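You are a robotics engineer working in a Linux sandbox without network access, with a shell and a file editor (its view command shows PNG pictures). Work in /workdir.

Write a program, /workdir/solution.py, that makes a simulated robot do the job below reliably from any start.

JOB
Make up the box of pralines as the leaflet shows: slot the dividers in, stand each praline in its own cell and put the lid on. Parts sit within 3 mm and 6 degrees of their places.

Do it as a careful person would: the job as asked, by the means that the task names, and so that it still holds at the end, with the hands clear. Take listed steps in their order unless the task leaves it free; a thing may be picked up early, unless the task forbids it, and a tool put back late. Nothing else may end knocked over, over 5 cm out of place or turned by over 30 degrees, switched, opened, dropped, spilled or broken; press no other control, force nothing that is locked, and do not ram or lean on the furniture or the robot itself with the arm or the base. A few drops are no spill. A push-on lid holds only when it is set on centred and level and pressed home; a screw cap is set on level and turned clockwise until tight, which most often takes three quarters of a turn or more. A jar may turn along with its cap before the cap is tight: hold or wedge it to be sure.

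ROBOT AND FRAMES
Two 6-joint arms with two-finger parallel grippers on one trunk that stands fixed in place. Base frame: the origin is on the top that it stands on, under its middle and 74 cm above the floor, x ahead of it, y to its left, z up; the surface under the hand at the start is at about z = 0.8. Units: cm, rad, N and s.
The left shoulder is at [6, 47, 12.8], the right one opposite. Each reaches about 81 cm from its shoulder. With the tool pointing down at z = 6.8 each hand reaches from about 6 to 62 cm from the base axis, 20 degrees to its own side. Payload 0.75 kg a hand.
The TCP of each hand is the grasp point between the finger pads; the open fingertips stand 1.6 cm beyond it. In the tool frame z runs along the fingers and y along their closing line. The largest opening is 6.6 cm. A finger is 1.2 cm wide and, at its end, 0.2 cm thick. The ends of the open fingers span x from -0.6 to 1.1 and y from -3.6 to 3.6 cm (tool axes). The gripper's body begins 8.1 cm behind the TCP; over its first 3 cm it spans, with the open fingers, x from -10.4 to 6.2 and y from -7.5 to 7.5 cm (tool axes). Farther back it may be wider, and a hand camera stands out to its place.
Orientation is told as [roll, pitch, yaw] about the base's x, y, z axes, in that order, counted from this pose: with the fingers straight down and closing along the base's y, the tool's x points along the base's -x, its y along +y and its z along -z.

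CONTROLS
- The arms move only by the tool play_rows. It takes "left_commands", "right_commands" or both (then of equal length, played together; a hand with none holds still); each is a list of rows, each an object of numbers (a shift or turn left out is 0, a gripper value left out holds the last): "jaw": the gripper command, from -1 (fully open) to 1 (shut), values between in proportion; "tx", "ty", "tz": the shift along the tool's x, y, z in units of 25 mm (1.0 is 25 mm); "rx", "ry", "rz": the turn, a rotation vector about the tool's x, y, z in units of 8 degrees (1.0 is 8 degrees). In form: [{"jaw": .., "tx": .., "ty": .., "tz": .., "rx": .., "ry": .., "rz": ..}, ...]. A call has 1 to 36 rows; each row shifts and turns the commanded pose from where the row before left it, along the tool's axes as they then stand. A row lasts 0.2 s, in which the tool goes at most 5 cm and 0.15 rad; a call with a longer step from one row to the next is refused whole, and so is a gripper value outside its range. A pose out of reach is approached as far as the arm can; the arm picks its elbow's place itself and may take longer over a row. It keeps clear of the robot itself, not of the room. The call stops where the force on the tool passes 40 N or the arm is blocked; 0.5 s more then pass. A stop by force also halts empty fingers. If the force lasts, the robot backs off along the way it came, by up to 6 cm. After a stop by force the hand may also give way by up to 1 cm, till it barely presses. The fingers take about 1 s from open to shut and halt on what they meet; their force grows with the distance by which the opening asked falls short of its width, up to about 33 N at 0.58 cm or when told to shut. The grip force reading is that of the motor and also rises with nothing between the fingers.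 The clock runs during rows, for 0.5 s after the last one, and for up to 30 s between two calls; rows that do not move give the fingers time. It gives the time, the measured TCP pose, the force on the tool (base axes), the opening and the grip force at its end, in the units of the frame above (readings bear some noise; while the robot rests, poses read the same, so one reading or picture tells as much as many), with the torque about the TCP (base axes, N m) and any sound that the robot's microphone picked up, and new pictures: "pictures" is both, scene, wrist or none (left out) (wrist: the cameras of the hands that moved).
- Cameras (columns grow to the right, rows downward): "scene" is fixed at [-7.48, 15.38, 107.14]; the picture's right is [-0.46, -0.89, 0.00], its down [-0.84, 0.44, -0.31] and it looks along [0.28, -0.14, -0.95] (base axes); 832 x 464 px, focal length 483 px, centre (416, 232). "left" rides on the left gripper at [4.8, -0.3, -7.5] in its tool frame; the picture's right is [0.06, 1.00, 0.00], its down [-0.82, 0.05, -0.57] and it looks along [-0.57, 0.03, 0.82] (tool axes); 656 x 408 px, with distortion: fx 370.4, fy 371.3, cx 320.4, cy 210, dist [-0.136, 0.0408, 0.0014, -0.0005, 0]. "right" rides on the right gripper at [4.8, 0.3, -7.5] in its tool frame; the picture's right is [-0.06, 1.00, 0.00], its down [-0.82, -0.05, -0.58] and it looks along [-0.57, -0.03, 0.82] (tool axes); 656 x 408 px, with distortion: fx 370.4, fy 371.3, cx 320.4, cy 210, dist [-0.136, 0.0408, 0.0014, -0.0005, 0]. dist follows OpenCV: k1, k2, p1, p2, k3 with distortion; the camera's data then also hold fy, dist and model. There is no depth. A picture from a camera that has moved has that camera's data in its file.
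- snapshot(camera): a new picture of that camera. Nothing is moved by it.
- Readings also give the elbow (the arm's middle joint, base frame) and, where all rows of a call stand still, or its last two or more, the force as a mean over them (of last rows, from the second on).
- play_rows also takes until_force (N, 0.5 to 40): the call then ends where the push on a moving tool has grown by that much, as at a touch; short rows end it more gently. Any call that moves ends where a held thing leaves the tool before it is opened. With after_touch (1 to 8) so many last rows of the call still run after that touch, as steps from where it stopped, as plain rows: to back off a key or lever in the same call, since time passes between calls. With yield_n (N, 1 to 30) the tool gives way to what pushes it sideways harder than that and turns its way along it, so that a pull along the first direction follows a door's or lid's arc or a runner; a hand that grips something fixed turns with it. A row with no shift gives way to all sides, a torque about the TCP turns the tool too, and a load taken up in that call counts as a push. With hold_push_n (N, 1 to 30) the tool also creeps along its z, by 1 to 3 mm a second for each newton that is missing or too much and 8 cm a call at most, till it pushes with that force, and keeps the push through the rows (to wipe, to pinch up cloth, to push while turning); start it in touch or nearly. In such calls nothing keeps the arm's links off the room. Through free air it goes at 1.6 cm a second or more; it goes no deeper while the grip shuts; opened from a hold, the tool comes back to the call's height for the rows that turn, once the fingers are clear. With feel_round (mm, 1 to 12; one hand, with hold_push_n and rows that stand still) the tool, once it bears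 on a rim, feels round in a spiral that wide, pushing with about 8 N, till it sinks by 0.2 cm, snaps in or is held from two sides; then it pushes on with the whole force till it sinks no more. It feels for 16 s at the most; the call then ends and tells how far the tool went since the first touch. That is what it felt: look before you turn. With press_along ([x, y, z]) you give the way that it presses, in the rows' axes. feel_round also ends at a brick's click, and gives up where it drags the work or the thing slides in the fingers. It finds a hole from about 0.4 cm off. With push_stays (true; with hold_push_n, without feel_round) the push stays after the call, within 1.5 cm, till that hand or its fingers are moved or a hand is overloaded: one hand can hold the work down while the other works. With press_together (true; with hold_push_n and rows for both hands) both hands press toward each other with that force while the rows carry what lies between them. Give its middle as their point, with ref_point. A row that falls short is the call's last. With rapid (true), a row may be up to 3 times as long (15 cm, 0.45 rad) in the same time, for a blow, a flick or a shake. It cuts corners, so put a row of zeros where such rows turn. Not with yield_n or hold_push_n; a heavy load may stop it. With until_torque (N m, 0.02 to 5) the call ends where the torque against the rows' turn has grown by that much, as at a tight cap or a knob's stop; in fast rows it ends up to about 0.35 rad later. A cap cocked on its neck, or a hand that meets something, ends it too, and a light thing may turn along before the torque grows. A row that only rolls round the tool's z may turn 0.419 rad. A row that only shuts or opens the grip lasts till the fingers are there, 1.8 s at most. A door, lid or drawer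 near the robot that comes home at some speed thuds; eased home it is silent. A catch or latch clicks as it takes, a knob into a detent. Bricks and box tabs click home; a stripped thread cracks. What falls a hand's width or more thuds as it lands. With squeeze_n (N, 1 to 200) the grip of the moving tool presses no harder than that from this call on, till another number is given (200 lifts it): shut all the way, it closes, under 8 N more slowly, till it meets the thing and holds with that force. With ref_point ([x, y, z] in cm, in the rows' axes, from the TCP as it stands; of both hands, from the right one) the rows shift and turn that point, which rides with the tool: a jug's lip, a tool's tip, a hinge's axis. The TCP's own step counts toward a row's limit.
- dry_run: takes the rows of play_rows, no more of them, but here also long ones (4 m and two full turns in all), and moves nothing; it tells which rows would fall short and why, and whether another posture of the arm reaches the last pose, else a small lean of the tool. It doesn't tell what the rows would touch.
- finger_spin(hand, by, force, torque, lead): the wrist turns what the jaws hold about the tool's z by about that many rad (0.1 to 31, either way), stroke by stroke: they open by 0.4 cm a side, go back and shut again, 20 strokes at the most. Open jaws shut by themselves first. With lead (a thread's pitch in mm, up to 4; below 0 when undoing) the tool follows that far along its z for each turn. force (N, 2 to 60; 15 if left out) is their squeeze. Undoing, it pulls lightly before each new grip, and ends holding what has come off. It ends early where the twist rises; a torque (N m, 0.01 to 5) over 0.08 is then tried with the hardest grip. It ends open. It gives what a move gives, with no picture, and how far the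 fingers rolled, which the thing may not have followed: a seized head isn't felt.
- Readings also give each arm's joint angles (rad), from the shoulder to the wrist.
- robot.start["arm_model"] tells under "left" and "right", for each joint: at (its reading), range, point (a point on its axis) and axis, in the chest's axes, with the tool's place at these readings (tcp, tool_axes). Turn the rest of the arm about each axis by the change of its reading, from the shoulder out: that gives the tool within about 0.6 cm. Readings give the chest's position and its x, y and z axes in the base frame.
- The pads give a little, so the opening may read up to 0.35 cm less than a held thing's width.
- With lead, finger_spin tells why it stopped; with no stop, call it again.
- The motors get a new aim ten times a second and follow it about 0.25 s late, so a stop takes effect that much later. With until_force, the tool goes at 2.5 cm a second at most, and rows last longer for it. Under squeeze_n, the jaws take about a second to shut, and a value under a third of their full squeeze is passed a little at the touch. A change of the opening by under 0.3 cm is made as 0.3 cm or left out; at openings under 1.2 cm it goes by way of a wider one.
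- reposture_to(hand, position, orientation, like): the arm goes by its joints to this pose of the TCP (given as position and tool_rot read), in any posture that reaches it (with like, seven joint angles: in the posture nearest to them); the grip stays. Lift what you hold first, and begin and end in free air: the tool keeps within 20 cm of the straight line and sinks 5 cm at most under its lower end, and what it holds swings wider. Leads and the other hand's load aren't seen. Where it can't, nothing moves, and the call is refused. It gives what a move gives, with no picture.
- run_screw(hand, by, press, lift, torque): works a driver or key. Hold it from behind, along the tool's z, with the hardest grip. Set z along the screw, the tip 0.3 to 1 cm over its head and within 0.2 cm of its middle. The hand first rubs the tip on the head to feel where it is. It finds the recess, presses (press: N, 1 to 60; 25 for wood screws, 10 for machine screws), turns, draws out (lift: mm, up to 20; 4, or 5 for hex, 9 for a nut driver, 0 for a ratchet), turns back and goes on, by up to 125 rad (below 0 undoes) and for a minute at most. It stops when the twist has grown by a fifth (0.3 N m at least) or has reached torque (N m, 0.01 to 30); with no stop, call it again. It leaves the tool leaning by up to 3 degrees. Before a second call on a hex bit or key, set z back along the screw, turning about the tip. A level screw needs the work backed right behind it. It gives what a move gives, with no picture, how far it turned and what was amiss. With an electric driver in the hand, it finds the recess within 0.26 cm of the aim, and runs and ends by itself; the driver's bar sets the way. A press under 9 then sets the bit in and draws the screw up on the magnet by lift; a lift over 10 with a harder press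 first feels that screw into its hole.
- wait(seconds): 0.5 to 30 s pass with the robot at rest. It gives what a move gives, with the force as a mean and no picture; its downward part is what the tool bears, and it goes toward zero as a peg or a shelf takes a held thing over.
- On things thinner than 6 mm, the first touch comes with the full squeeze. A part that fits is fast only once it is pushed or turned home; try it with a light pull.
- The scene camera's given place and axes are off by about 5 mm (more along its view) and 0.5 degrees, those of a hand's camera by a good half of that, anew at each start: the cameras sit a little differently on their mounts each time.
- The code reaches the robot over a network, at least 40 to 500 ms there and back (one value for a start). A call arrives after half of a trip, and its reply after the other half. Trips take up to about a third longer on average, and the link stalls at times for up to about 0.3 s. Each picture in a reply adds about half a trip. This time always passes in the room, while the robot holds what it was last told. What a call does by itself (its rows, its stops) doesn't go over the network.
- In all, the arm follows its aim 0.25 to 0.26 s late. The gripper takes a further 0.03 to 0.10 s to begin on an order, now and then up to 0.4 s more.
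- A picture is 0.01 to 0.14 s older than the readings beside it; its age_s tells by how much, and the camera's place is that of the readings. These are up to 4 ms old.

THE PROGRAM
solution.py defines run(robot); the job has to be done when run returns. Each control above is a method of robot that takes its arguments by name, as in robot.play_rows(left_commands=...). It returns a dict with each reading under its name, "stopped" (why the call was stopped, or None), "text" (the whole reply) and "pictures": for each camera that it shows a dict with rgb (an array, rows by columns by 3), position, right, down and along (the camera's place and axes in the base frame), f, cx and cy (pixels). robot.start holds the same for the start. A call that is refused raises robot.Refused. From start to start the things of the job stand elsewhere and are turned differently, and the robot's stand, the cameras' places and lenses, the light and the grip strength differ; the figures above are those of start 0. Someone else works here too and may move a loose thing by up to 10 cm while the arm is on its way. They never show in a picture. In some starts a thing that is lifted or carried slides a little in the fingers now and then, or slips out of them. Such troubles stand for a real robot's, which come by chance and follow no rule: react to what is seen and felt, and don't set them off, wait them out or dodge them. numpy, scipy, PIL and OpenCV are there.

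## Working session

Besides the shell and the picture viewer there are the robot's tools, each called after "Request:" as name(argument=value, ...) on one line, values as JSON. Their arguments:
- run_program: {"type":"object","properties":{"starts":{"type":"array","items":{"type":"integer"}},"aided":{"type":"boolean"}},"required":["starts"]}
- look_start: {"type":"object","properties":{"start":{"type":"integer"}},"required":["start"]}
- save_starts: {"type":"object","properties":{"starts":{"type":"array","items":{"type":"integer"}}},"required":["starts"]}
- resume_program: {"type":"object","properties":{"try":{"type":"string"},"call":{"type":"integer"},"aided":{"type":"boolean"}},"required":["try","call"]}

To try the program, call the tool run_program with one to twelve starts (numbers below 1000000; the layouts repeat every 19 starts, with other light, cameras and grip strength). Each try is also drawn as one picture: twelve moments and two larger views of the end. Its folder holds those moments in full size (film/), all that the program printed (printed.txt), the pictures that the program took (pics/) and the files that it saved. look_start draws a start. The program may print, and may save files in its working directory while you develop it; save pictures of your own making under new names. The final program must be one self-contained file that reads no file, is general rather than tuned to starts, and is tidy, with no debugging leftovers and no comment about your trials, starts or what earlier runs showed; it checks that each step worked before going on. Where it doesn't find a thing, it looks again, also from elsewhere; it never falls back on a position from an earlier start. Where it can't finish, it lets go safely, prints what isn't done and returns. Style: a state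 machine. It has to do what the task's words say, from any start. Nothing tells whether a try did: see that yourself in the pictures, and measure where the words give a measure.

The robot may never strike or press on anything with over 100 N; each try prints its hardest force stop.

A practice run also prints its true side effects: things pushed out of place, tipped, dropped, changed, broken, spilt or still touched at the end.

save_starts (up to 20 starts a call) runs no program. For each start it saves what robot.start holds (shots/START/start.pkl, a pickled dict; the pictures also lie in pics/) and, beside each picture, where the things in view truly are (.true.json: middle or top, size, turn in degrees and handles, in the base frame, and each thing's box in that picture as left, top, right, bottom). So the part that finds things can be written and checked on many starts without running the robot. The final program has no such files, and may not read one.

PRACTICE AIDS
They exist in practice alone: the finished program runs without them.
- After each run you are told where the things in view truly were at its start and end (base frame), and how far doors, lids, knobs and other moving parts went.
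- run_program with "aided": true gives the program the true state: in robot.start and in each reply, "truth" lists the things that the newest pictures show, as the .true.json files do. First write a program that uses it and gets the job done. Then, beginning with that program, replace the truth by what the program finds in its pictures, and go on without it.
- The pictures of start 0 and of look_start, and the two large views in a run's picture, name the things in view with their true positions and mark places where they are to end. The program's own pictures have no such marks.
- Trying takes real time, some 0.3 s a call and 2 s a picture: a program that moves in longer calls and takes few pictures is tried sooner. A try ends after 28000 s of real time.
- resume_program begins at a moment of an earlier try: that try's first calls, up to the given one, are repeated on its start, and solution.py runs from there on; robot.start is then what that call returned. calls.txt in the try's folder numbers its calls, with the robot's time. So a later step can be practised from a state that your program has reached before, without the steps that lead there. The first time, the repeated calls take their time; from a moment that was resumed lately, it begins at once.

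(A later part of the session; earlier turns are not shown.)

View /workdir/v/a.png

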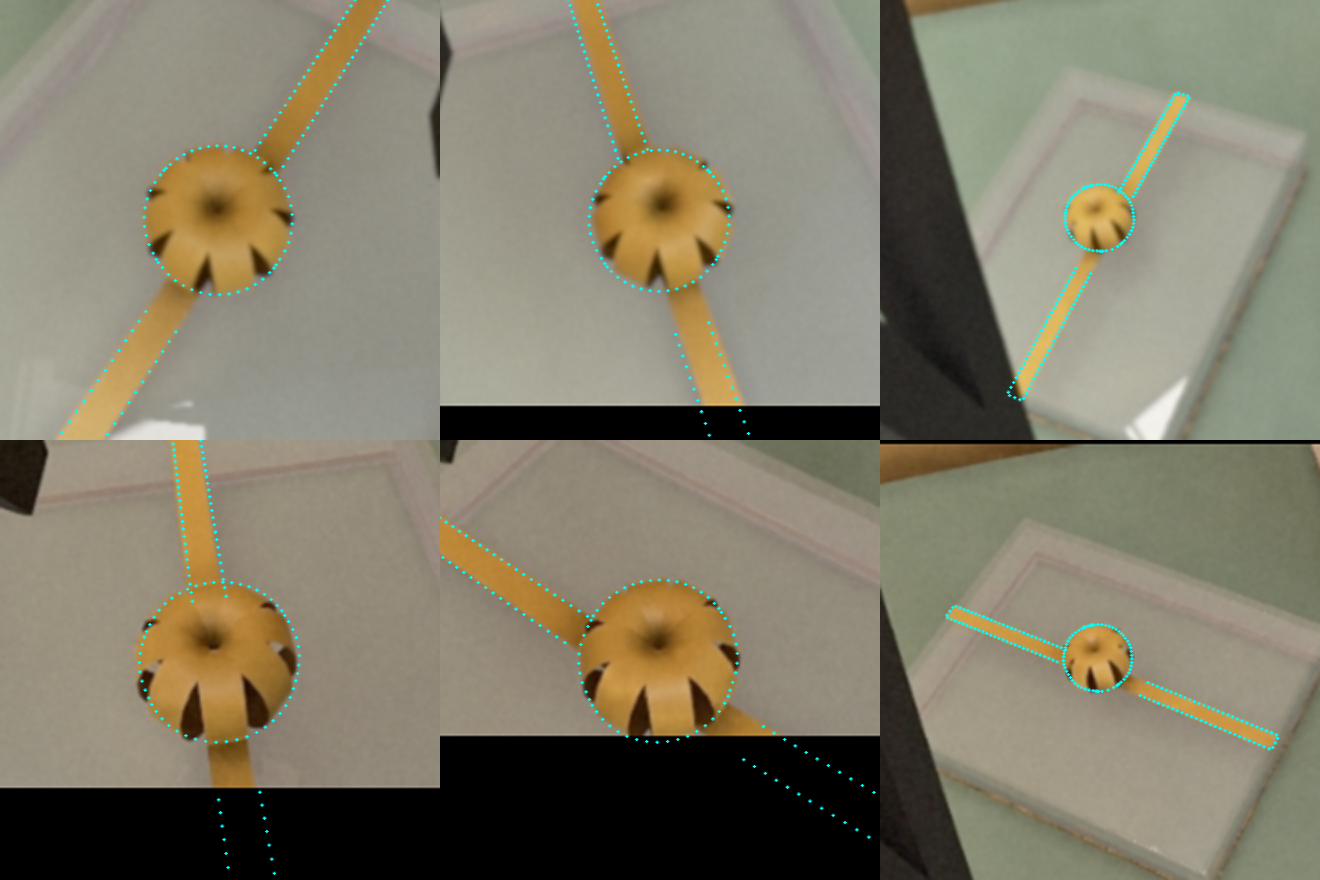

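```bash
cd /workdir && ls && ls src tools
```

```text
build.py
close.pkl
exp1.py
exp2.py
exp3.py
exp4.py
exp5.py
o1
o2
o3
o4
pics
runs
shots
solution.py
src
start0
t1.py
t10.py
t11.py
t12.py
t13.py
t14.py
t15.py
t16.py
t17.py
t18.py
t19.py
t2.py
t20.py
t21.py
t22.py
t23.py
t24.py
t25.py
t26.py
t27.py
t28.py
t29.py
t3.py
t30.py
t31.py
t32.py
t33.py
t34.py
t35.py
t4.py
t5.py
t6.py
t7.py
t8.py
t9.py
tools
v
src:
10_geometry.py
15_debug.py
20_picture.py
30_shapes.py
35_pralines.py
40_arm.py
50_calibration.py
60_room.py
90_job.py

tools:
crop.py
dev.py
divlog.py
kin.py
lib0.py
mont.py
plot.py
pral.py
vis.py
```

```bash
cd /workdir && cat src/10_geometry.py src/15_debug.py src/20_picture.py
```

```text
"""Make up a box of pralines: slot the dividers in, fill the cells and put the lid on.

Lengths are in cm and angles in rad. A pose is a 4 x 4 matrix in the base frame.
"""
from dataclasses import dataclass
from itertools import product

import cv2
import numpy as np
from scipy.ndimage import map_coordinates
from scipy.optimize import least_squares
from scipy.spatial.transform import Rotation


class Setback(Exception):
    """A step did not work; the state machine decides whether to try it again."""


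# ---------------------------------------------------------------- geometry

UP = np.array([0.0, 0.0, 1.0])
POINTING_DOWN = np.diag([-1.0, 1.0, -1.0, 1.0])


def shift(x=0.0, y=0.0, z=0.0):
    pose = np.eye(4)
    pose[:3, 3] = x, y, z
    return pose


def turn(x=0.0, y=0.0, z=0.0):
    """The pose that turns by a rotation vector."""
    pose = np.eye(4)
    pose[:3, :3] = cv2.Rodrigues(np.array([x, y, z], float))[0]
    return pose


def to_pose(vector):
    return shift(*vector[:3]) @ turn(*vector[3:])


def to_vector(pose):
    return np.r_[pose[:3, 3], Rotation.from_matrix(pose[:3, :3]).as_rotvec()]


def invert(pose):
    inverse = np.eye(4)
    inverse[:3, :3] = pose[:3, :3].T
    inverse[:3, 3] = -pose[:3, 3] @ pose[:3, :3]
    return inverse


def apply(pose, points):
    return np.asarray(points, float) @ pose[:3, :3].T + pose[:3, 3]


def difference(goal, pose):
    """The shift and turn, in base axes, that lead from pose to goal."""
    return np.r_[goal[:3, 3] - pose[:3, 3], Rotation.from_matrix(goal[:3, :3] @ pose[:3, :3].T).as_rotvec()]


def nudge(pose, change):
    """The pose shifted, and turned about its own origin, in base axes."""
    moved = turn(*change[3:]) @ pose
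    moved[:3, 3] = pose[:3, 3] + change[:3]
    return moved


def on_table(x, y, yaw):
    return shift(x, y) @ turn(z=yaw)


def tool_at(place, yaw=0.0, lean=0.0):
    """A tool pose that points down; a lean swings its fingers the way that its camera looks."""
    return shift(*place) @ turn(z=yaw) @ turn(y=-lean) @ POINTING_DOWN


def bearing(vector):
    return np.arctan2(vector[1], vector[0])


def wrap(angle, period=2 * np.pi):
    return (angle + period / 2) % period - period / 2


def unit(vectors):
    return vectors / (np.linalg.norm(vectors, axis=-1, keepdims=True) + 1e-12)


def lattice(*spans):
    """All points of a grid about the origin, from a half width and a step for each axis."""
    return np.array(list(product(*(step * np.arange(-round(half / step), round(half / step) + 1) for half, step in spans))))


def distance(a, b):
    """The distance between two places as seen from above."""
    return float(np.hypot(a[0] - b[0], a[1] - b[1]))
import pickle, time
np.set_printoptions(suppress=True, linewidth=200, precision=2)
LOG = []
LAGS = []
STATE = dict(tag="", truth=None, extra={})
def note(*a):
    print(*[round(x, 2) if isinstance(x, float) else x for x in a], flush=True)
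def record(picture):
    a = picture.arm
    picture.index = len(LOG)
    LOG.append(dict(tag=STATE["tag"], cam=a.name if a else "scene", data={k: v for k, v in picture.data.items() if k != "rgb"},
                    sum=int(picture.data["rgb"].sum()), joints=picture.joints, opening=picture.opening, truth=STATE["truth"],
                    errors=a.joint_errors.copy() if a else None, mount=a.mount.copy() if a else None, extra=dict(STATE["extra"])))
class Spy:
    def __init__(s, robot):
        s.robot = robot; s.start = robot.start; s.Refused = robot.Refused; s.calls = 0; s.clock = 0
    def __getattr__(s, name):
        def call(**k):
            r = getattr(s.robot, name)(**k); s.calls += 1
            if r.get("truth"): STATE["truth"] = r["truth"]
            s.clock = r.get("clock", s.clock)
            return r
        return call
    def save(s):
        pickle.dump(({k: v for k, v in s.start.items() if k != "pictures"}, LOG), open("log.pkl", "wb")); pickle.dump(LAGS, open("lags.pkl", "wb"))
def mm(v): return np.asarray(v) * np.repeat([10, 57.3], 3)
# ---------------------------------------------------------------- pictures

FINGER_OUTLINE = np.array([(-0.38, 0, 1.55), (-0.38, 0.03, 1.2), (-2.9, 0.74, -5.8), (-2.9, 6.5, -5.8),
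                           (1.75, 6.5, -3.6), (1.75, 2.4, -3.5), (0.85, 0.35, 1.3), (0.8, 0, 1.6)])
FINGER_EDGES = np.array([[(-0.380, 0.030, 1.2), (-1.899, 0.456, -3.0)],
                         [(1.485, 1.813, -2.16), (0.807, 0.343, 1.2)],
                         [(0.28, -0.006, 1.558), (-0.28, -0.004, 1.533)]])

MAP_STEP = 0.25
MAP = np.stack(np.meshgrid(np.arange(-10, 70, MAP_STEP), np.arange(-66, 66, MAP_STEP), 0, indexing="ij"), -1)[:, :, 0]


def sample(channel, pixels):
    where = [pixels[..., 1].ravel(), pixels[..., 0].ravel()]
    return map_coordinates(channel, where, order=1, mode="nearest").reshape(pixels.shape[:-1])


class Picture:
    """A picture with its lens and, for a hand camera, the state of its arm."""

    def __init__(self, data, arm=None):
        self.rgb = cv2.GaussianBlur(data["rgb"].astype(np.float32), (0, 0), 0.7)
        self.tones = np.sqrt(self.rgb + 5)
        self.size = np.array(self.rgb.shape[1::-1])
        self.focal = np.array([data["f"], data.get("fy", data["f"])])
        self.centre = np.array([data["cx"], data["cy"]]) - 0.5
        self.distortion = np.array(data.get("dist", np.zeros(5)), float)
        self.given_pose = shift(*data["position"])
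        self.given_pose[:3, :3] = Rotation.from_matrix(np.c_[data["right"], data["down"], data["along"]]).as_matrix()
        self.arm = arm
        self.data = data  #D
        self.joints = arm.joints.copy() if arm else None
        self.opening = arm.opening if arm else None
        self.clear = self.clear_view()

    @property
    def pose(self):
        """Where the camera stood, by the newest calibration."""
        if self.arm is None:
            return self.given_pose
        return self.arm.chain.pose(self.joints + self.arm.joint_errors) @ self.arm.mount

    def project(self, points):
        """Pixels of points given in the camera's frame."""
        x, y = np.moveaxis(np.clip(points[..., :2] / np.maximum(points[..., 2:], 0.1), -1.4, 1.4), -1, 0)
        k1, k2, p1, p2, k3 = self.distortion
        r = x * x + y * y
        gain = 1 + r * (k1 + r * (k2 + r * k3))
        bent = [x * gain + 2 * p1 * x * y + p2 * (r + 2 * x * x), y * gain + p1 * (r + 2 * y * y) + 2 * p2 * x * y]
        return np.stack(bent, -1) * self.focal + self.centre

    def rays(self, pixels):
        """Rays through pixels, in the camera's frame."""
        pixels = np.asarray(pixels, float)
        rays = np.concatenate([(pixels - self.centre) / self.focal, np.ones(pixels.shape[:-1] + (1,))], -1)
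        for _ in range(6):
            rays[..., :2] += (pixels - self.project(rays)) / self.focal
        return rays

    def pixels(self, places):
        return self.project(apply(invert(self.pose), places))

    def places(self, pixels, height):
        """Where the rays through pixels meet a level plane."""
        pose = self.pose
        rays = self.rays(pixels) @ pose[:3, :3].T
        return pose[:3, 3] + rays * ((height - pose[2, 3]) / np.minimum(rays[..., 2:], -0.05))

    def from_above(self, height):
        """The picture drawn on the map of the table at a height, and where it shows that."""
        pixels = self.pixels(MAP + height * UP).astype(np.float32)
        return cv2.remap(self.rgb, pixels, None, cv2.INTER_LINEAR), cv2.remap(self.clear, pixels, None, cv2.INTER_LINEAR) > 0.5

    def edge_normals(self, points, directions):
        pixels = self.project(points)
        along = unit(self.project(points + 0.01 * directions) - pixels)
        return pixels, np.c_[-along[:, 1], along[:, 0]]

    def clear_view(self):
        """A mask that is 1 wherever neither the fingers nor the picture's border are near."""
        mask = np.zeros(self.rgb.shape[:2], np.uint8)
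        mask[2:-2, 2:-2] = 1
        if self.arm:
            outline = np.linspace(FINGER_OUTLINE, np.roll(FINGER_OUTLINE, -1, 0), 10, axis=1).reshape(-1, 3)
            for side in (1, -1):
                finger = (outline + [0, self.opening / 2, 0]) * [1, side, 1]
                cv2.fillPoly(mask, [self.project(apply(invert(self.arm.mount), finger)).round().astype(np.int32)], 0)
        return cv2.erode(mask, np.ones((7, 7), np.uint8)).astype(np.float32)


def seek_edges(channel, pixels, normals, reach):
    """Find the nearest strong rise of a channel along each normal; give its pixel and a weight."""
    steps = np.arange(-reach - 1, reach + 1.01, 0.5)
    profile = sample(channel, pixels[:, None] + steps[None, :, None] * normals[:, None])
    rise, steps = profile[:, 2:] - profile[:, :-2], steps[1:-1]
    peaks = np.zeros(rise.shape, bool)
    peaks[:, 1:-1] = (rise[:, 1:-1] >= rise[:, 2:]) & (rise[:, 1:-1] > rise[:, :-2])
    merit = peaks * np.sqrt(np.maximum(rise, 0)) * np.exp(-0.5 * (steps / reach) ** 2)
    best, rows = np.clip(merit.argmax(1), 1, len(steps) - 2), np.arange(len(pixels))
    before, peak, after = (rise[rows, best + k] for k in (-1, 0, 1))
    offset = steps[best] + 0.5 * np.clip(0.5 * (before - after) / np.minimum(before - 2 * peak + after, -1e-6), -1, 1)
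    weights = np.where((merit.max(1) > 0) & (peak > 3), np.minimum(peak / 12, 1), 0)
    return pixels + offset[:, None] * normals, weights


@dataclass
class Fit:
    """A thing's pose in the camera's frame, and how well its edges agree with the picture."""
    pose: np.ndarray
    information: np.ndarray
    agreeing: int
    share: float


def match_edges(picture, channel, edges, pose, slides, turns):
    """The pose, among slides and turns in the thing's own frame, at which its edges best match the picture."""
    points, directions = edges
    if len(points) < 6:
        return pose
    soft = cv2.GaussianBlur(channel, (0, 0), 1.2)
    slopes = np.dstack([cv2.Sobel(soft, cv2.CV_32F, 1, 0), cv2.Sobel(soft, cv2.CV_32F, 0, 1)])
    slopes *= (picture.clear / (np.linalg.norm(slopes, axis=2) + 25))[..., None]
    slides, trials = slides @ pose[:3, :3].T, []
    for trial in (pose @ turned for turned in turns):
        seen = apply(trial, points)
        normals = picture.edge_normals(seen, directions @ trial[:3, :3].T)[1]
        pixels = np.clip(picture.project((seen + slides[:, None]).astype(np.float32)).round().astype(int), 0, picture.size - 1)
        match = (slopes[pixels[..., 1], pixels[..., 0]] * normals).sum((1, 2))
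        trials.append((match.max(), shift(*slides[match.argmax()]) @ trial))
    return max(trials, key=lambda trial: trial[0])[1]


def fit_edges(picture, channel, edges_at, pose, leeway, reaches):
    """Move a pose, within its leeway along and about its own axes, until the edges lie on the picture's.

    edges_at(pose) gives points on the edges and directions that have the brighter side on their right.
    """
    start, prior = pose, np.diag(np.asarray(leeway, float) ** -2)
    for count, reach in enumerate(np.repeat(reaches, 2)):
        if count % 4 == 0:
            points, directions = edges_at(pose)
            if len(points) < 6:
                return Fit(start, prior, 0, 0.0)
        pixels, normals = picture.edge_normals(apply(pose, points), directions @ pose[:3, :3].T)
        found, strength = seek_edges(channel, pixels, normals, reach)
        for _ in range(3):
            seen = apply(pose, points)
            pixels = picture.project(seen)
            slope = 1e4 * ((picture.project(seen + 1e-4 * pose[:3, :3].T[:, None]) - pixels) * normals).sum(2).T
            jacobian = np.c_[slope, np.cross(points, slope)]
            misses = ((found - pixels) * normals).sum(1)
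            weights = strength / (1 + (misses / (0.2 * reach)) ** 2)
            information = jacobian.T @ (jacobian * weights[:, None]) + prior
            pull = jacobian.T @ (weights * misses) - prior @ to_vector(invert(start) @ pose)
            pose = pose @ to_pose(np.linalg.solve(information, pull))
    agree = (strength > 0) & (np.abs(misses) < 1)
    return Fit(pose, information, int(agree.sum()), float(agree.mean()))


def fit_mount(pictures, mount):
    """Find where the camera truly sits on the hand from the outlines of the fingers."""
    points = np.concatenate([np.linspace(*edge, count) for edge, count in zip(FINGER_EDGES, (24, 18, 6))])
    directions = np.repeat(FINGER_EDGES[:, 1] - FINGER_EDGES[:, 0], (24, 18, 6), 0)
    directions = np.r_[directions, directions * [-1, 1, -1]]
    outlines = [np.concatenate([(points + [0, p.opening / 2, 0]) * [1, side, 1] for side in (1, -1)]) for p in pictures]
    greys = [p.rgb.mean(2) for p in pictures]
    shifts = np.array(list(product(np.arange(-0.9, 0.91, 0.1), repeat=3)))
    contrast = np.zeros(len(shifts))
    for picture, outline, grey in list(zip(pictures, outlines, greys))[:2]:
        soft = np.log(cv2.GaussianBlur(grey, (0, 0), 2) + 10)
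        normals = picture.edge_normals(apply(invert(mount), outline), directions @ mount[:3, :3])[1]
        pixels = picture.project(apply(invert(mount), outline - shifts[:, None]))
        contrast += (sample(soft, pixels + 3 * normals) - sample(soft, pixels - 3 * normals)).mean(1)
    change = np.r_[shifts[contrast.argmax()], 0, 0, 0]
    for reach in (10, 6, 4, 3, 2):
        view, targets = invert(nudge(mount, change)), []
        for picture, outline, grey in zip(pictures, outlines, greys):
            pixels, normals = picture.edge_normals(apply(view, outline), directions @ view[:3, :3].T)
            found, weights = seek_edges(grey, pixels, normals, reach)
            targets.append((found, normals * (weights * ((pixels > 3) & (pixels < picture.size - 4)).all(1))[:, None]))

        def misses(change):
            view = invert(nudge(mount, change))
            rows = [((found - picture.project(apply(view, outline))) * normals).sum(1)
                    for picture, outline, (found, normals) in zip(pictures, outlines, targets)]
            return np.concatenate(rows + [change / np.repeat([0.6, 0.005], 3)])

        change = least_squares(misses, change, loss="cauchy", f_scale=0.2 * reach, x_scale="jac",
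                               jac=lambda c: numeric_jacobian(misses, c), max_nfev=8).x
    return nudge(mount, change)


def numeric_jacobian(function, values, step=1e-4):
    base = function(values)
    return np.stack([(function(values + step * e) - base) / step for e in np.eye(len(values))], 1)
```

```bash
cd /workdir && cat src/30_shapes.py src/35_pralines.py
```

```text
# ---------------------------------------------------------------- box, rack and dividers

PITCH = 4.0
FLOOR, RIM = 1.2, 2.98
DIVIDER_HEIGHT = 1.8
RACK_FLOOR = 0.8


@dataclass(eq=False)
class Divider:
    """A divider: the pose of the middle of its lower edge in the rack and in the box, y along it."""
    long: bool
    in_rack: np.ndarray
    in_box: np.ndarray

    @property
    def half_length(self):
        return 8.2 if self.long else 6.2

    @property
    def show_height(self):
        """How high over the floor of the box its ends show best to the watching hand."""
        return 3.3 if self.long else 9.0


DIVIDERS = [Divider(True, shift(-5.6, 0, RACK_FLOOR), shift(2, 0, FLOOR)),
            Divider(True, shift(-2.8, 0, RACK_FLOOR), shift(-2, 0, FLOOR))]
DIVIDERS += [Divider(False, shift(2.8 * k, 0, RACK_FLOOR), shift(0, PITCH * (k - 1), FLOOR) @ turn(z=np.pi / 2))
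             for k in range(3)]


class Shape:
    """A thing built of convex prisms, each with a tone from 0 (dark) to 1 (bright); nan is unknown."""
    backdrop = np.nan
    mix = (1.0, 0.0, -0.9)  # the blend of red, green and blue in which the tones show

    def __init__(self):
        self.planes, self.tones, self.edges = [], [], []

    def plate(self, pose, outline, thickness, tone, top=None, tracked=True):
        """Add a plate with an outline in the y and z of a pose, between two values of its x."""
        near, far = (apply(pose, [(x, y, z) for y, z in outline]) for x in thickness)
        following = np.roll(near, -1, 0)
        faces = np.array([near[:3], far[:3], *zip(near, following, far)])
        normals = unit(np.cross(faces[:, 1] - faces[:, 0], faces[:, 2] - faces[:, 0]))
        normals *= np.sign((normals * (faces[:, 0] - (near + far).mean(0) / 2)).sum(1))[:, None]
        planes, tones = np.tile([0, 0, 1, 1e6], (8, 1)), np.full(8, float(tone))
        planes[:len(faces)] = np.c_[normals, (normals * faces[:, 0]).sum(1)]
        if top is not None:
            tones[planes[:, 2] > 0.9] = top
        self.planes.append(planes)
        self.tones.append(tones)
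        if tracked:
            self.edges += [*zip(near, following), *zip(far, np.roll(far, -1, 0)), *zip(near, far)]

    def block(self, pose, xs, ys, zs, tone, **options):
        self.plate(pose, [(ys[0], zs[0]), (ys[1], zs[0]), (ys[1], zs[1]), (ys[0], zs[1])], xs, tone, **options)

    def comb(self, pose, teeth, half_length, height, thickness, tone, **options):
        """Add a row of plates parted by slots with flared mouths."""
        slot = np.array([(0.157, 0), (0.157, height - 0.41), (0.27, height)])
        end = np.array([(half_length, 0), (half_length, height)])
        for k in range(teeth):
            left = slot + [(k - teeth / 2) * PITCH, 0] if k else end * [-1, 1]
            right = slot * [-1, 1] + [(k + 1 - teeth / 2) * PITCH, 0] if k < teeth - 1 else end
            self.plate(pose, np.r_[left[::-1], right], thickness, tone, **options)

    def divider(self, divider, pose, tone):
        faces, length = (-0.105, 0.105), divider.half_length
        if divider.long:
            self.comb(pose, 4, length, DIVIDER_HEIGHT, faces, tone, top=1.0)
            self.block(pose, faces, (-5, 5), (0, DIVIDER_HEIGHT / 2), tone, tracked=False)
        else:
            self.comb(pose @ shift(z=DIVIDER_HEIGHT) @ turn(y=np.pi), 3, length, DIVIDER_HEIGHT, faces, tone, top=1.0)
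            self.block(pose, faces, (-3, 3), (DIVIDER_HEIGHT / 2, DIVIDER_HEIGHT), tone, top=1.0, tracked=False)

    def hand(self, tool):
        """Add a shut hand, which only hides things."""
        self.plate(tool, [(-3.4, -5), (3.4, -5), (0.4, 1.7), (-0.4, 1.7)], (-0.9, 1.2), np.nan, tracked=False)

    def trace(self, origin, rays):
        """The depth and the tone of what each ray meets first."""
        planes = np.array(self.planes, np.float32)
        rates = (rays.astype(np.float32) @ planes[..., :3].reshape(-1, 3).T).reshape(len(rays), len(planes), 8)
        rates[np.abs(rates) < 1e-9] = 1e-9
        depths = (planes[..., 3] - planes[..., :3] @ origin.astype(np.float32)) / rates
        entries = np.where(rates < 0, depths, -1e9)
        entry = entries.max(2)
        entry[(entry > np.where(rates > 0, depths, 1e9).min(2)) | (entry < 0)] = np.inf
        rows, first = np.arange(len(rays)), entry.argmin(1)
        tones = np.array(self.tones)[first, entries[rows, first].argmax(1)]
        return entry[rows, first], np.where(np.isfinite(entry[rows, first]), tones, self.backdrop)

    def visible_edges(self, picture, pose, spacing=0.35):
        """Points on the edges that show with a clear step in tone, the brighter side on their right."""
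        points, directions = [], []
        for a, b in self.edges:
            count = max(1, int(np.linalg.norm(b - a) / spacing))
            points.append(a + (b - a) * (np.arange(count)[:, None] + 0.5) / count)
            directions.append(np.tile(b - a, (count, 1)))
        points, directions = np.concatenate(points), unit(np.concatenate(directions))
        seen, camera = apply(pose, points), invert(pose)
        pixels, normals = picture.edge_normals(seen, directions @ pose[:3, :3].T)
        keep = np.flatnonzero((seen[:, 2] > 1) & (sample(picture.clear, pixels) > 0.5))

        def beside(offset):
            return self.trace(camera[:3, 3], picture.rays(pixels[keep] + offset * normals[keep]) @ camera[:3, :3].T)

        (left_depth, left), (right_depth, right) = beside(-0.15), beside(0.15)
        shows = (np.abs(np.minimum(left_depth, right_depth) - seen[keep, 2]) < 0.12) & (np.abs(right - left) > 0.27)
        keep, left, right = keep[shows], left[shows], right[shows]
        wide = (np.abs(beside(-1.8)[1] - left) < 0.27) & (np.abs(beside(1.8)[1] - right) < 0.27)
        return points[keep[wide]], directions[keep[wide]] * np.sign(right - left)[wide, None]

    def channel(self, picture):
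        return picture.rgb @ np.float32(self.mix)

    def fit(self, picture, pose, leeway=(3.0, 0.15), reaches=(8, 6, 4, 3, 2, 2)):
        return fit_edges(picture, self.channel(picture), lambda at: self.visible_edges(picture, at),
                         pose, np.repeat(leeway, 3), reaches)

    def search(self, picture, pose, span):
        """The best fit within span of a pose; on a poor one, the search goes on at other heights."""
        step, fits = 2.5 * pose[2, 3] / picture.focal[0], []
        turns = [turn(z=yaw) for yaw, in lattice((0.016 * span, 0.016 * span))]
        for rise in np.array([0, 0.3, -0.3, 0.6, -0.6, 0.9, -0.9]) * span:
            start = shift(*(rise * unit(-pose[:3, 3]))) @ pose
            start = match_edges(picture, self.channel(picture), self.visible_edges(picture, start, 0.6), start,
                                lattice((span, step), (span, step), (0, 1)), turns)
            fits.append(self.fit(picture, start))
            if fits[-1].share > 0.87:
                break
        return max(fits, key=lambda fit: fit.share * (fit.agreeing > 40))


class BoxShape(Shape):
    """The blue box with its slotted gold lining, its long side along y."""
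    backdrop = 0.4

    def __init__(self, dividers=(), filled=()):
        super().__init__()
        height = RIM - FLOOR
        for quarter in range(4):
            pose = turn(z=quarter * np.pi / 2) @ shift(z=FLOOR)
            inner, half, teeth = (7.96, 5.96, 3) if quarter % 2 else (5.96, 7.96, 4)
            self.comb(pose, teeth, half, height, (inner, inner + 0.32), 1.0)
            self.block(pose, (inner + 0.32, inner + 0.55), (-half - 0.55, half + 0.55), (0, height - 0.1), 0.0, tracked=False)
            self.block(pose, (inner + 1.14, inner + 2.3), (-0.7 * half, 0.7 * half), (-0.4, -0.05), np.nan, tracked=False)
        self.block(np.eye(4), (-7.05, 7.05), (-9.04, 9.04), (0.8, FLOOR), 0.0)
        self.block(np.eye(4), (-8.6, 8.6), (-10.6, 10.6), (0, 0.8), 0.7, tracked=False)
        for divider in dividers:
            self.divider(divider, divider.in_box, 0.8)
        for x, y in filled:
            self.block(shift(x, y, FLOOR), (-1.45, 1.45), (-1.45, 1.45), (0, 2.3), np.nan, tracked=False)


class RackShape(Shape):
    """The wooden rack with the dividers that stand in it."""
    backdrop = 0.0
    mix = (0.3, 1.0, -0.8)

    def __init__(self, dividers):
        super().__init__()
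        for divider in dividers:
            self.divider(divider, divider.in_rack, 0.55)
        self.block(np.eye(4), (-6.9, 6.9), (-4.5, 4.5), (0, RACK_FLOOR), 0.3, tracked=False)
        for side in (-1, 1):
            self.block(shift(y=4 * side), (-6.9, 6.9), (-0.5, 0.5), (RACK_FLOOR, 1.5), 0.4, tracked=False)


def fit_divider(picture, box, placed, divider, pose, tool, spans):
    """Fit a held divider in its own plane; the box is given in the camera's frame and all else in the box's."""
    def edges_at(seen):
        there, scene = invert(box) @ seen, BoxShape(placed)
        scene.edges = []
        scene.divider(divider, there, 0.8)
        scene.hand(tool)
        points, directions = scene.visible_edges(picture, box, 0.12)
        return apply(invert(there), points), directions @ there[:3, :3]

    gold, seen = BoxShape().channel(picture), box @ pose
    leeway, reaches = (0.02, 0.3, 1, 0.2, 0.005, 0.002), (4, 3, 2, 2)
    fit = fit_edges(picture, gold, edges_at, seen, leeway, reaches)
    for span in spans:
        if fit.share < 0.88:
            start = match_edges(picture, gold, edges_at(seen), seen, lattice((0, 1), (span, 0.1), (span, 0.1)),
                                [turn(x=pitch) for pitch, in lattice((0.2 * span, 0.02))])
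            fit = max(fit, fit_edges(picture, gold, edges_at, start, leeway, reaches), key=lambda fit: fit.share)
    fit.pose = invert(box) @ fit.pose
    return fit


def blobs_on_table(picture, mask, height, areas):
    """Middle, yaw of the short side and area of each patch of a mask whose size on the table fits."""
    mask = cv2.morphologyEx((mask * picture.clear).astype(np.uint8), cv2.MORPH_OPEN, np.ones((3, 3), np.uint8))
    mask = cv2.morphologyEx(mask, cv2.MORPH_CLOSE, np.ones((7, 7), np.uint8))
    found = []
    for contour in cv2.findContours(mask, cv2.RETR_EXTERNAL, cv2.CHAIN_APPROX_SIMPLE)[0]:
        if cv2.contourArea(contour) > 400:
            outline = picture.places(contour[:, 0], height)[:, :2].astype(np.float32)
            middle, sides, angle = cv2.minAreaRect(outline)
            area = cv2.contourArea(outline)
            if areas[0] < area < areas[1] and max(sides) < 26:
                found.append((*middle, wrap(np.radians(angle) + (sides[0] > sides[1]) * np.pi / 2, np.pi), area))
    return found


def blue_patches(picture):
    red, green, blue = np.moveaxis(picture.rgb, 2, 0)
    return blobs_on_table(picture, (blue > 1.25 * red + 4) & (blue > 1.08 * green + 2), FLOOR, (60, 340))


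def wooden_patches(picture):
    red, green, blue = np.moveaxis(picture.rgb, 2, 0)
    return blobs_on_table(picture, (red > 1.12 * green) & (red > 1.7 * blue + 5) & (green > blue), 1.5, (70, 260))
# ---------------------------------------------------------------- pralines

SLAB = 1.4  # the height of the marble slab


class Body:
    """A convex body from a profile of (radius, height, whether that ring shows as a line), its origin half way up.

    lines are further edges that show from above. Steps in tone under faint count for little.
    """

    def __init__(self, sides, profile, faint, lines=()):
        radii, heights, marked = np.array(profile, float).T
        self.round, self.radius, self.height, self.faint = sides > 4, radii.max(), heights.max(), faint
        angles = 2 * np.pi * (np.arange(sides) + 0.5) / sides
        ring = np.c_[np.cos(angles), np.sin(angles), np.zeros(sides)] / np.cos(np.pi / sides)
        corners = radii[:, None, None] * ring + (heights - self.height / 2)[:, None, None] * UP
        around, upward = np.roll(corners, -1, 1) - corners, np.diff(corners, axis=0)
        walls = unit(np.cross(around[:-1], upward))
        faces = np.concatenate([np.tile(-UP, (1, sides, 1)), walls, np.tile(UP, (1, sides, 1))])
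        edges = [(corners[i, j], around[i, j], faces[i, j], faces[i + 1, j], marked[i]) for i, j in np.ndindex(around.shape[:2])]
        edges += [(corners[i, j], upward[i, j], walls[i, j], walls[i, j - 1], 0) for i, j in np.ndindex(upward.shape[:2])]
        edges += [(start, end - start, UP, UP, 1) for start, end in np.array(lines)]
        pieces = []
        for start, along, *rest in edges:
            count = max(1, round(np.linalg.norm(along) / 0.25))
            pieces += [(start + along * (k + 0.5) / count, along / count, *rest) for k in range(count)]
        self.points, self.steps, self.one_face, self.other_face, self.marked = map(np.array, zip(*pieces))
        self.corners = corners.reshape(-1, 3)

    def rest_height(self, pose):
        """How high the middle is over the lowest point."""
        return -(self.corners @ pose[2, :3]).min()

    def visible(self, poses, eye):
        """For many poses: the indices of the pose and of each piece of edge that shows from a place."""
        eyes = np.einsum("nij,ni->nj", poses[:, :3, :3], eye - poses[:, :3, 3])
        one, other = (eyes @ face.T > (face * self.points).sum(1) for face in (self.one_face, self.other_face))
        return np.nonzero((one != other) | (one & (self.marked > 0)))


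@dataclass(eq=False)
class Kind:
    """A kind of loose thing. It stands out by contrast or more in the blend mix of log red, green and blue,
    and colours bounds its log ratios of red to green and of green to blue."""
    name: str
    body: Body
    grip_height: float
    mix: tuple
    contrast: float
    colours: tuple

    def has_colour(self, logs):
        ratios, (low, high) = -np.diff(logs, axis=-1), np.transpose(self.colours)
        return ((ratios > low) & (ratios < high)).all(-1)


DARK = Kind("dark praline", Body(32, [(1.39, 0, 1), (1.38, 1.25, 0), (1.18, 1.79, 0), (0.92, 2.09, 1), (0.73, 2.18, 1),
                                      (0.46, 2.27, 0)], 0.3), 1.05, (1, -1.7, 0), 0.3, ((0.08, 0.95), (-0.25, 0.7)))
CHERRY = Kind("cherry praline", Body(32, [(1.0, 0, 1), (1.35, 0.63, 0), (1.38, 1.35, 0), (0.98, 2.1, 0), (0.25, 2.46, 0)], 0.7),
              1.1, (1, -1, 0), 0.6, ((1.1, 4), (-0.6, 0.4)))
PISTACHIO = Kind("pistachio praline", Body(32, [(1.17, 0, 1), (1.38, 0.27, 0), (1.38, 1.96, 1), (1.09, 2.25, 1)], 0.2),
                 1.4, (-1, 2, -1), 0.2, ((-0.4, 0), (0.5, 1.6)))
LAYERED = Kind("layered praline", Body(4, [(1.17, 0, 1), (1.17, 0.85, 1), (1.17, 1.43, 1), (1.17, 2.28, 1)], 0.25),
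               1.3, (0.3, 1, -1.02), 0.05, ((0, 0.3), (0.13, 0.52)))
PRALINES = [DARK, CHERRY, PISTACHIO, LAYERED]  # in the leaflet's order
PATTERN = {(PITCH * (1 - row), PITCH * (1.5 - column)): kind
           for row, kinds in enumerate([(CHERRY, LAYERED, PISTACHIO, DARK),
                                        (CHERRY, DARK, DARK, CHERRY),
                                        (DARK, PISTACHIO, LAYERED, CHERRY)]) for column, kind in enumerate(kinds)}

LID_HEIGHT = 3.0
RIBBON = [[(2.2 * end, side, -1.135), (9 * end, side, -1.135)] for end in (1, -1) for side in (0.39, -0.39)]
RIBBON += [[(9 * end, -0.39, -1.135), (9 * end, 0.39, -1.135)] for end in (1, -1)]
LID = Kind("lid", Body(24, [(1.08, 0, 0), (1.52, 0.72, 0), (1.58, 1.3, 0), (1.43, 1.75, 0), (1.02, 2.27, 0)], 0.5, RIBBON),
           0.55, (0.5, 0.5, -1), 0.25, ((0.05, 0.7), (0.55, 2)))


@dataclass(eq=False)
class Thing:
    """A praline, or the lid by its bow, with the pose of its middle and how sure the sighting is."""
    kind: Kind
    pose: np.ndarray
    merit: float = 0.0

    @property
    def place(self):
        return self.pose[:3, 3]


def spot_blobs(picture, kinds, height):
    """The things that show as blobs of about 3 cm in their kind's colour, as if they were at a height."""
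    rgb, seen = picture.from_above(height)
    logs = np.log(rgb + 4)
    middles = cv2.GaussianBlur(logs, (0, 0), 0.45 / MAP_STEP)
    seen = cv2.erode(seen.astype(np.uint8), np.ones((3, 3), np.uint8)) > 0
    ring = [np.round(2.4 / MAP_STEP * np.array([np.cos(a), np.sin(a)])).astype(int) for a in np.arange(10) * np.pi / 5]
    blobs = []
    for kind in kinds:
        outer = np.where(seen, middles @ np.float32(kind.mix), 99)
        inner = np.where(seen, cv2.GaussianBlur(logs @ np.float32(kind.mix), (0, 0), 0.75 / MAP_STEP), np.float32(-99))
        for peak in np.argwhere((inner == cv2.dilate(inner, np.ones((9, 9), np.uint8))) & seen & kind.has_colour(middles)):
            around = np.sort(outer[tuple(np.clip(peak + ring, 0, np.array(seen.shape) - 1).T)])
            strength = (inner[tuple(peak)] - around[-4]) / kind.contrast
            if strength > 1:
                blobs.append(Thing(kind, shift(*MAP[tuple(peak)][:2], height), strength))
    return blobs


def colour_steps(picture, pixels, normals, reach, faint):
    """The offset of the nearest clear step in colour along each normal, and how clear it is (0 to 1)."""
    steps = np.arange(-reach - 2, reach + 2.1, dtype=np.float32)
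    where = pixels.astype(np.float32)[:, None] + steps[:, None] * normals.astype(np.float32)[:, None]
    profile = np.concatenate([cv2.remap(picture.tones, part, None, cv2.INTER_LINEAR, borderMode=cv2.BORDER_REPLICATE)
                              for part in np.array_split(where, len(where) // 30000 + 1)])
    change = profile[:, 2:] - profile[:, :-2]
    rise = np.sqrt(np.einsum("nsc,nsc->ns", change, change))
    before, peak, after = rise[:, :-2], rise[:, 1:-1], rise[:, 2:]
    clarity = (peak >= after) * (peak > before) * np.maximum(peak - 0.35 * faint, 0) / (peak + 0.7 * faint)
    best = np.arange(len(pixels)), (clarity * np.exp(-0.5 * (steps[2:-2] / reach) ** 2)).argmax(1)
    vertex = 0.5 * (before[best] - after[best]) / np.minimum(before[best] - 2 * peak[best] + after[best], -1e-6)
    return steps[2:-2][best[1]] + np.clip(vertex, -0.5, 0.5), clarity[best]


def by_trial(trials, parts):
    """Rows of values sorted into one line for each trial, filled up with zeros."""
    tables = []
    for trial, part in zip(trials, parts):
        column = np.arange(len(trial)) - np.searchsorted(trial, trial)
        tables.append(np.zeros((trial[-1] + 1, column.max() + 1) + part.shape[1:]))
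        tables[-1][trial, column] = part
    return np.concatenate(tables, 1)


def fit_body(pictures, body, poses, leeway, reaches=(8, 8, 6, 4, 3, 2)):
    """Fit many trial poses at once, each within a leeway along and about the base's axes; give poses and scores."""
    poses, count = np.array(poses), len(pictures)
    prior = np.diag(np.r_[leeway, np.full(3 * count, 0.07)] ** -2)
    moved = np.zeros((len(poses), len(prior)))
    for reach in reaches:
        trials, views = [], []
        for k, picture in enumerate(pictures):
            camera, own = picture.pose, slice(6 + 3 * k, 9 + 3 * k)
            trial, piece = body.visible(poses, camera[:3, 3])
            arms, steps = (np.einsum("nij,nj->ni", poses[trial, :3, :3], part[piece]) for part in (body.points, body.steps))
            rays = arms + poses[trial, :3, 3] + moved[trial, own] - camera[:3, 3]
            seen = rays @ camera[:3, :3]
            pixels, normals = picture.edge_normals(seen, steps @ camera[:3, :3])
            across = np.cross(unit(rays), steps)
            jacobian = np.zeros((len(trial), len(prior)))
            jacobian[:, :3] = jacobian[:, own] = unit(across) * picture.focal[0] / seen[:, 2:]
            jacobian[:, 3:6] = np.cross(arms, jacobian[:, :3])
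            length = np.linalg.norm(across, axis=1) * sample(picture.clear, pixels)
            trials.append(trial)
            views.append((jacobian, length, *colour_steps(picture, pixels, normals, reach, body.faint)))
        jacobian, length, misses, clarity = (by_trial(trials, parts) for parts in zip(*views))
        left = misses
        for _ in range(2):
            weighted = (jacobian * (4 * length * clarity / (1 + (left / (0.35 * reach)) ** 2))[..., None]).swapaxes(1, 2)
            change = np.linalg.solve(weighted @ jacobian + prior, weighted @ misses[..., None] - (moved @ prior)[..., None])
            left = misses - (jacobian @ change)[..., 0]
        moved += change[..., 0]
        poses[:, :3, :3] = Rotation.from_rotvec(change[:, 3:6, 0]).as_matrix() @ poses[:, :3, :3]
        poses[:, :3, 3] += change[:, :3, 0]
    return poses, (length * (clarity * np.exp(-0.5 * (left / 0.9) ** 2) - 0.3)).sum(1) / count


def tilt_of(pose):
    return np.arccos(np.clip(pose[..., 2, 2], -1, 1))


def attitudes(kind):
    """Turns that cover the ways in which a kind may lie; every twelfth is enough for a rough search."""
    if kind is LID:
        turns = [(yaw, 0) for yaw in np.arange(0, np.pi, np.pi / 36)]
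    elif kind.body.round:
        turns = [(2.4 * k, np.arccos(1 - k / 60)) for k in range(121)]
    else:
        turns = [(yaw, tilt) for tilt in (0, np.pi / 2) for yaw in np.arange(0, np.pi / 2 + tilt, np.pi / 22)]
    return np.array([turn(z=yaw) @ turn(y=tilt) for yaw, tilt in turns])


def stood_up(pose):
    return shift(*pose[:3, 3]) @ turn(z=bearing(pose[:3, 0] + pose[:3, 2]))


def search_body(pictures, kind, places):
    """The thing of a kind that lies near one of some places; in doubt it stands upright."""
    body, turns, leeway = kind.body, attitudes(kind), (1, 1, 0.25, 0.06, 0.06, 0.1)
    rough = turns[::12] if body.round and kind is not LID else turns[::2]
    starts = [shift(*(place + offset)) @ rough for place in places for offset in lattice((0.45, 0.45), (0.45, 0.45), (0, 1))]
    poses, scores = fit_body(pictures, body, np.concatenate(starts), leeway)
    poses = np.r_[poses[np.argsort(-scores)[:10]], shift(*poses[scores.argmax(), :3, 3]) @ turns]
    poses, scores = fit_body(pictures, body, poses, leeway)
    best = poses[np.argsort(-scores)[:8]]
    upright, free = (refine_body(pictures, kind, group, (1, 1, 0.25, lean, lean, 0.1))
                     for group, lean in (([stood_up(pose) for pose in best], 0.002), (best, 0.06)))
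    STATE["rival"] = upright.merit, free.merit, np.degrees(tilt_of(free.pose))  #D
    return free if free.merit > 1.08 * upright.merit + 0.3 and tilt_of(free.pose) > 0.12 else upright


def refine_body(pictures, kind, poses, leeway, jitter=0.15):
    """The best fit from a few poses, each tried with small shifts."""
    shifts = [shift(*offset) for offset in np.r_[np.zeros((1, 3)), jitter * np.eye(3), -jitter * np.eye(3)]]
    poses, scores = fit_body(pictures, kind.body, [step @ pose for pose in poses for step in shifts], leeway, (6, 5, 4, 3, 2))
    return Thing(kind, poses[scores.argmax()], scores.max())
```

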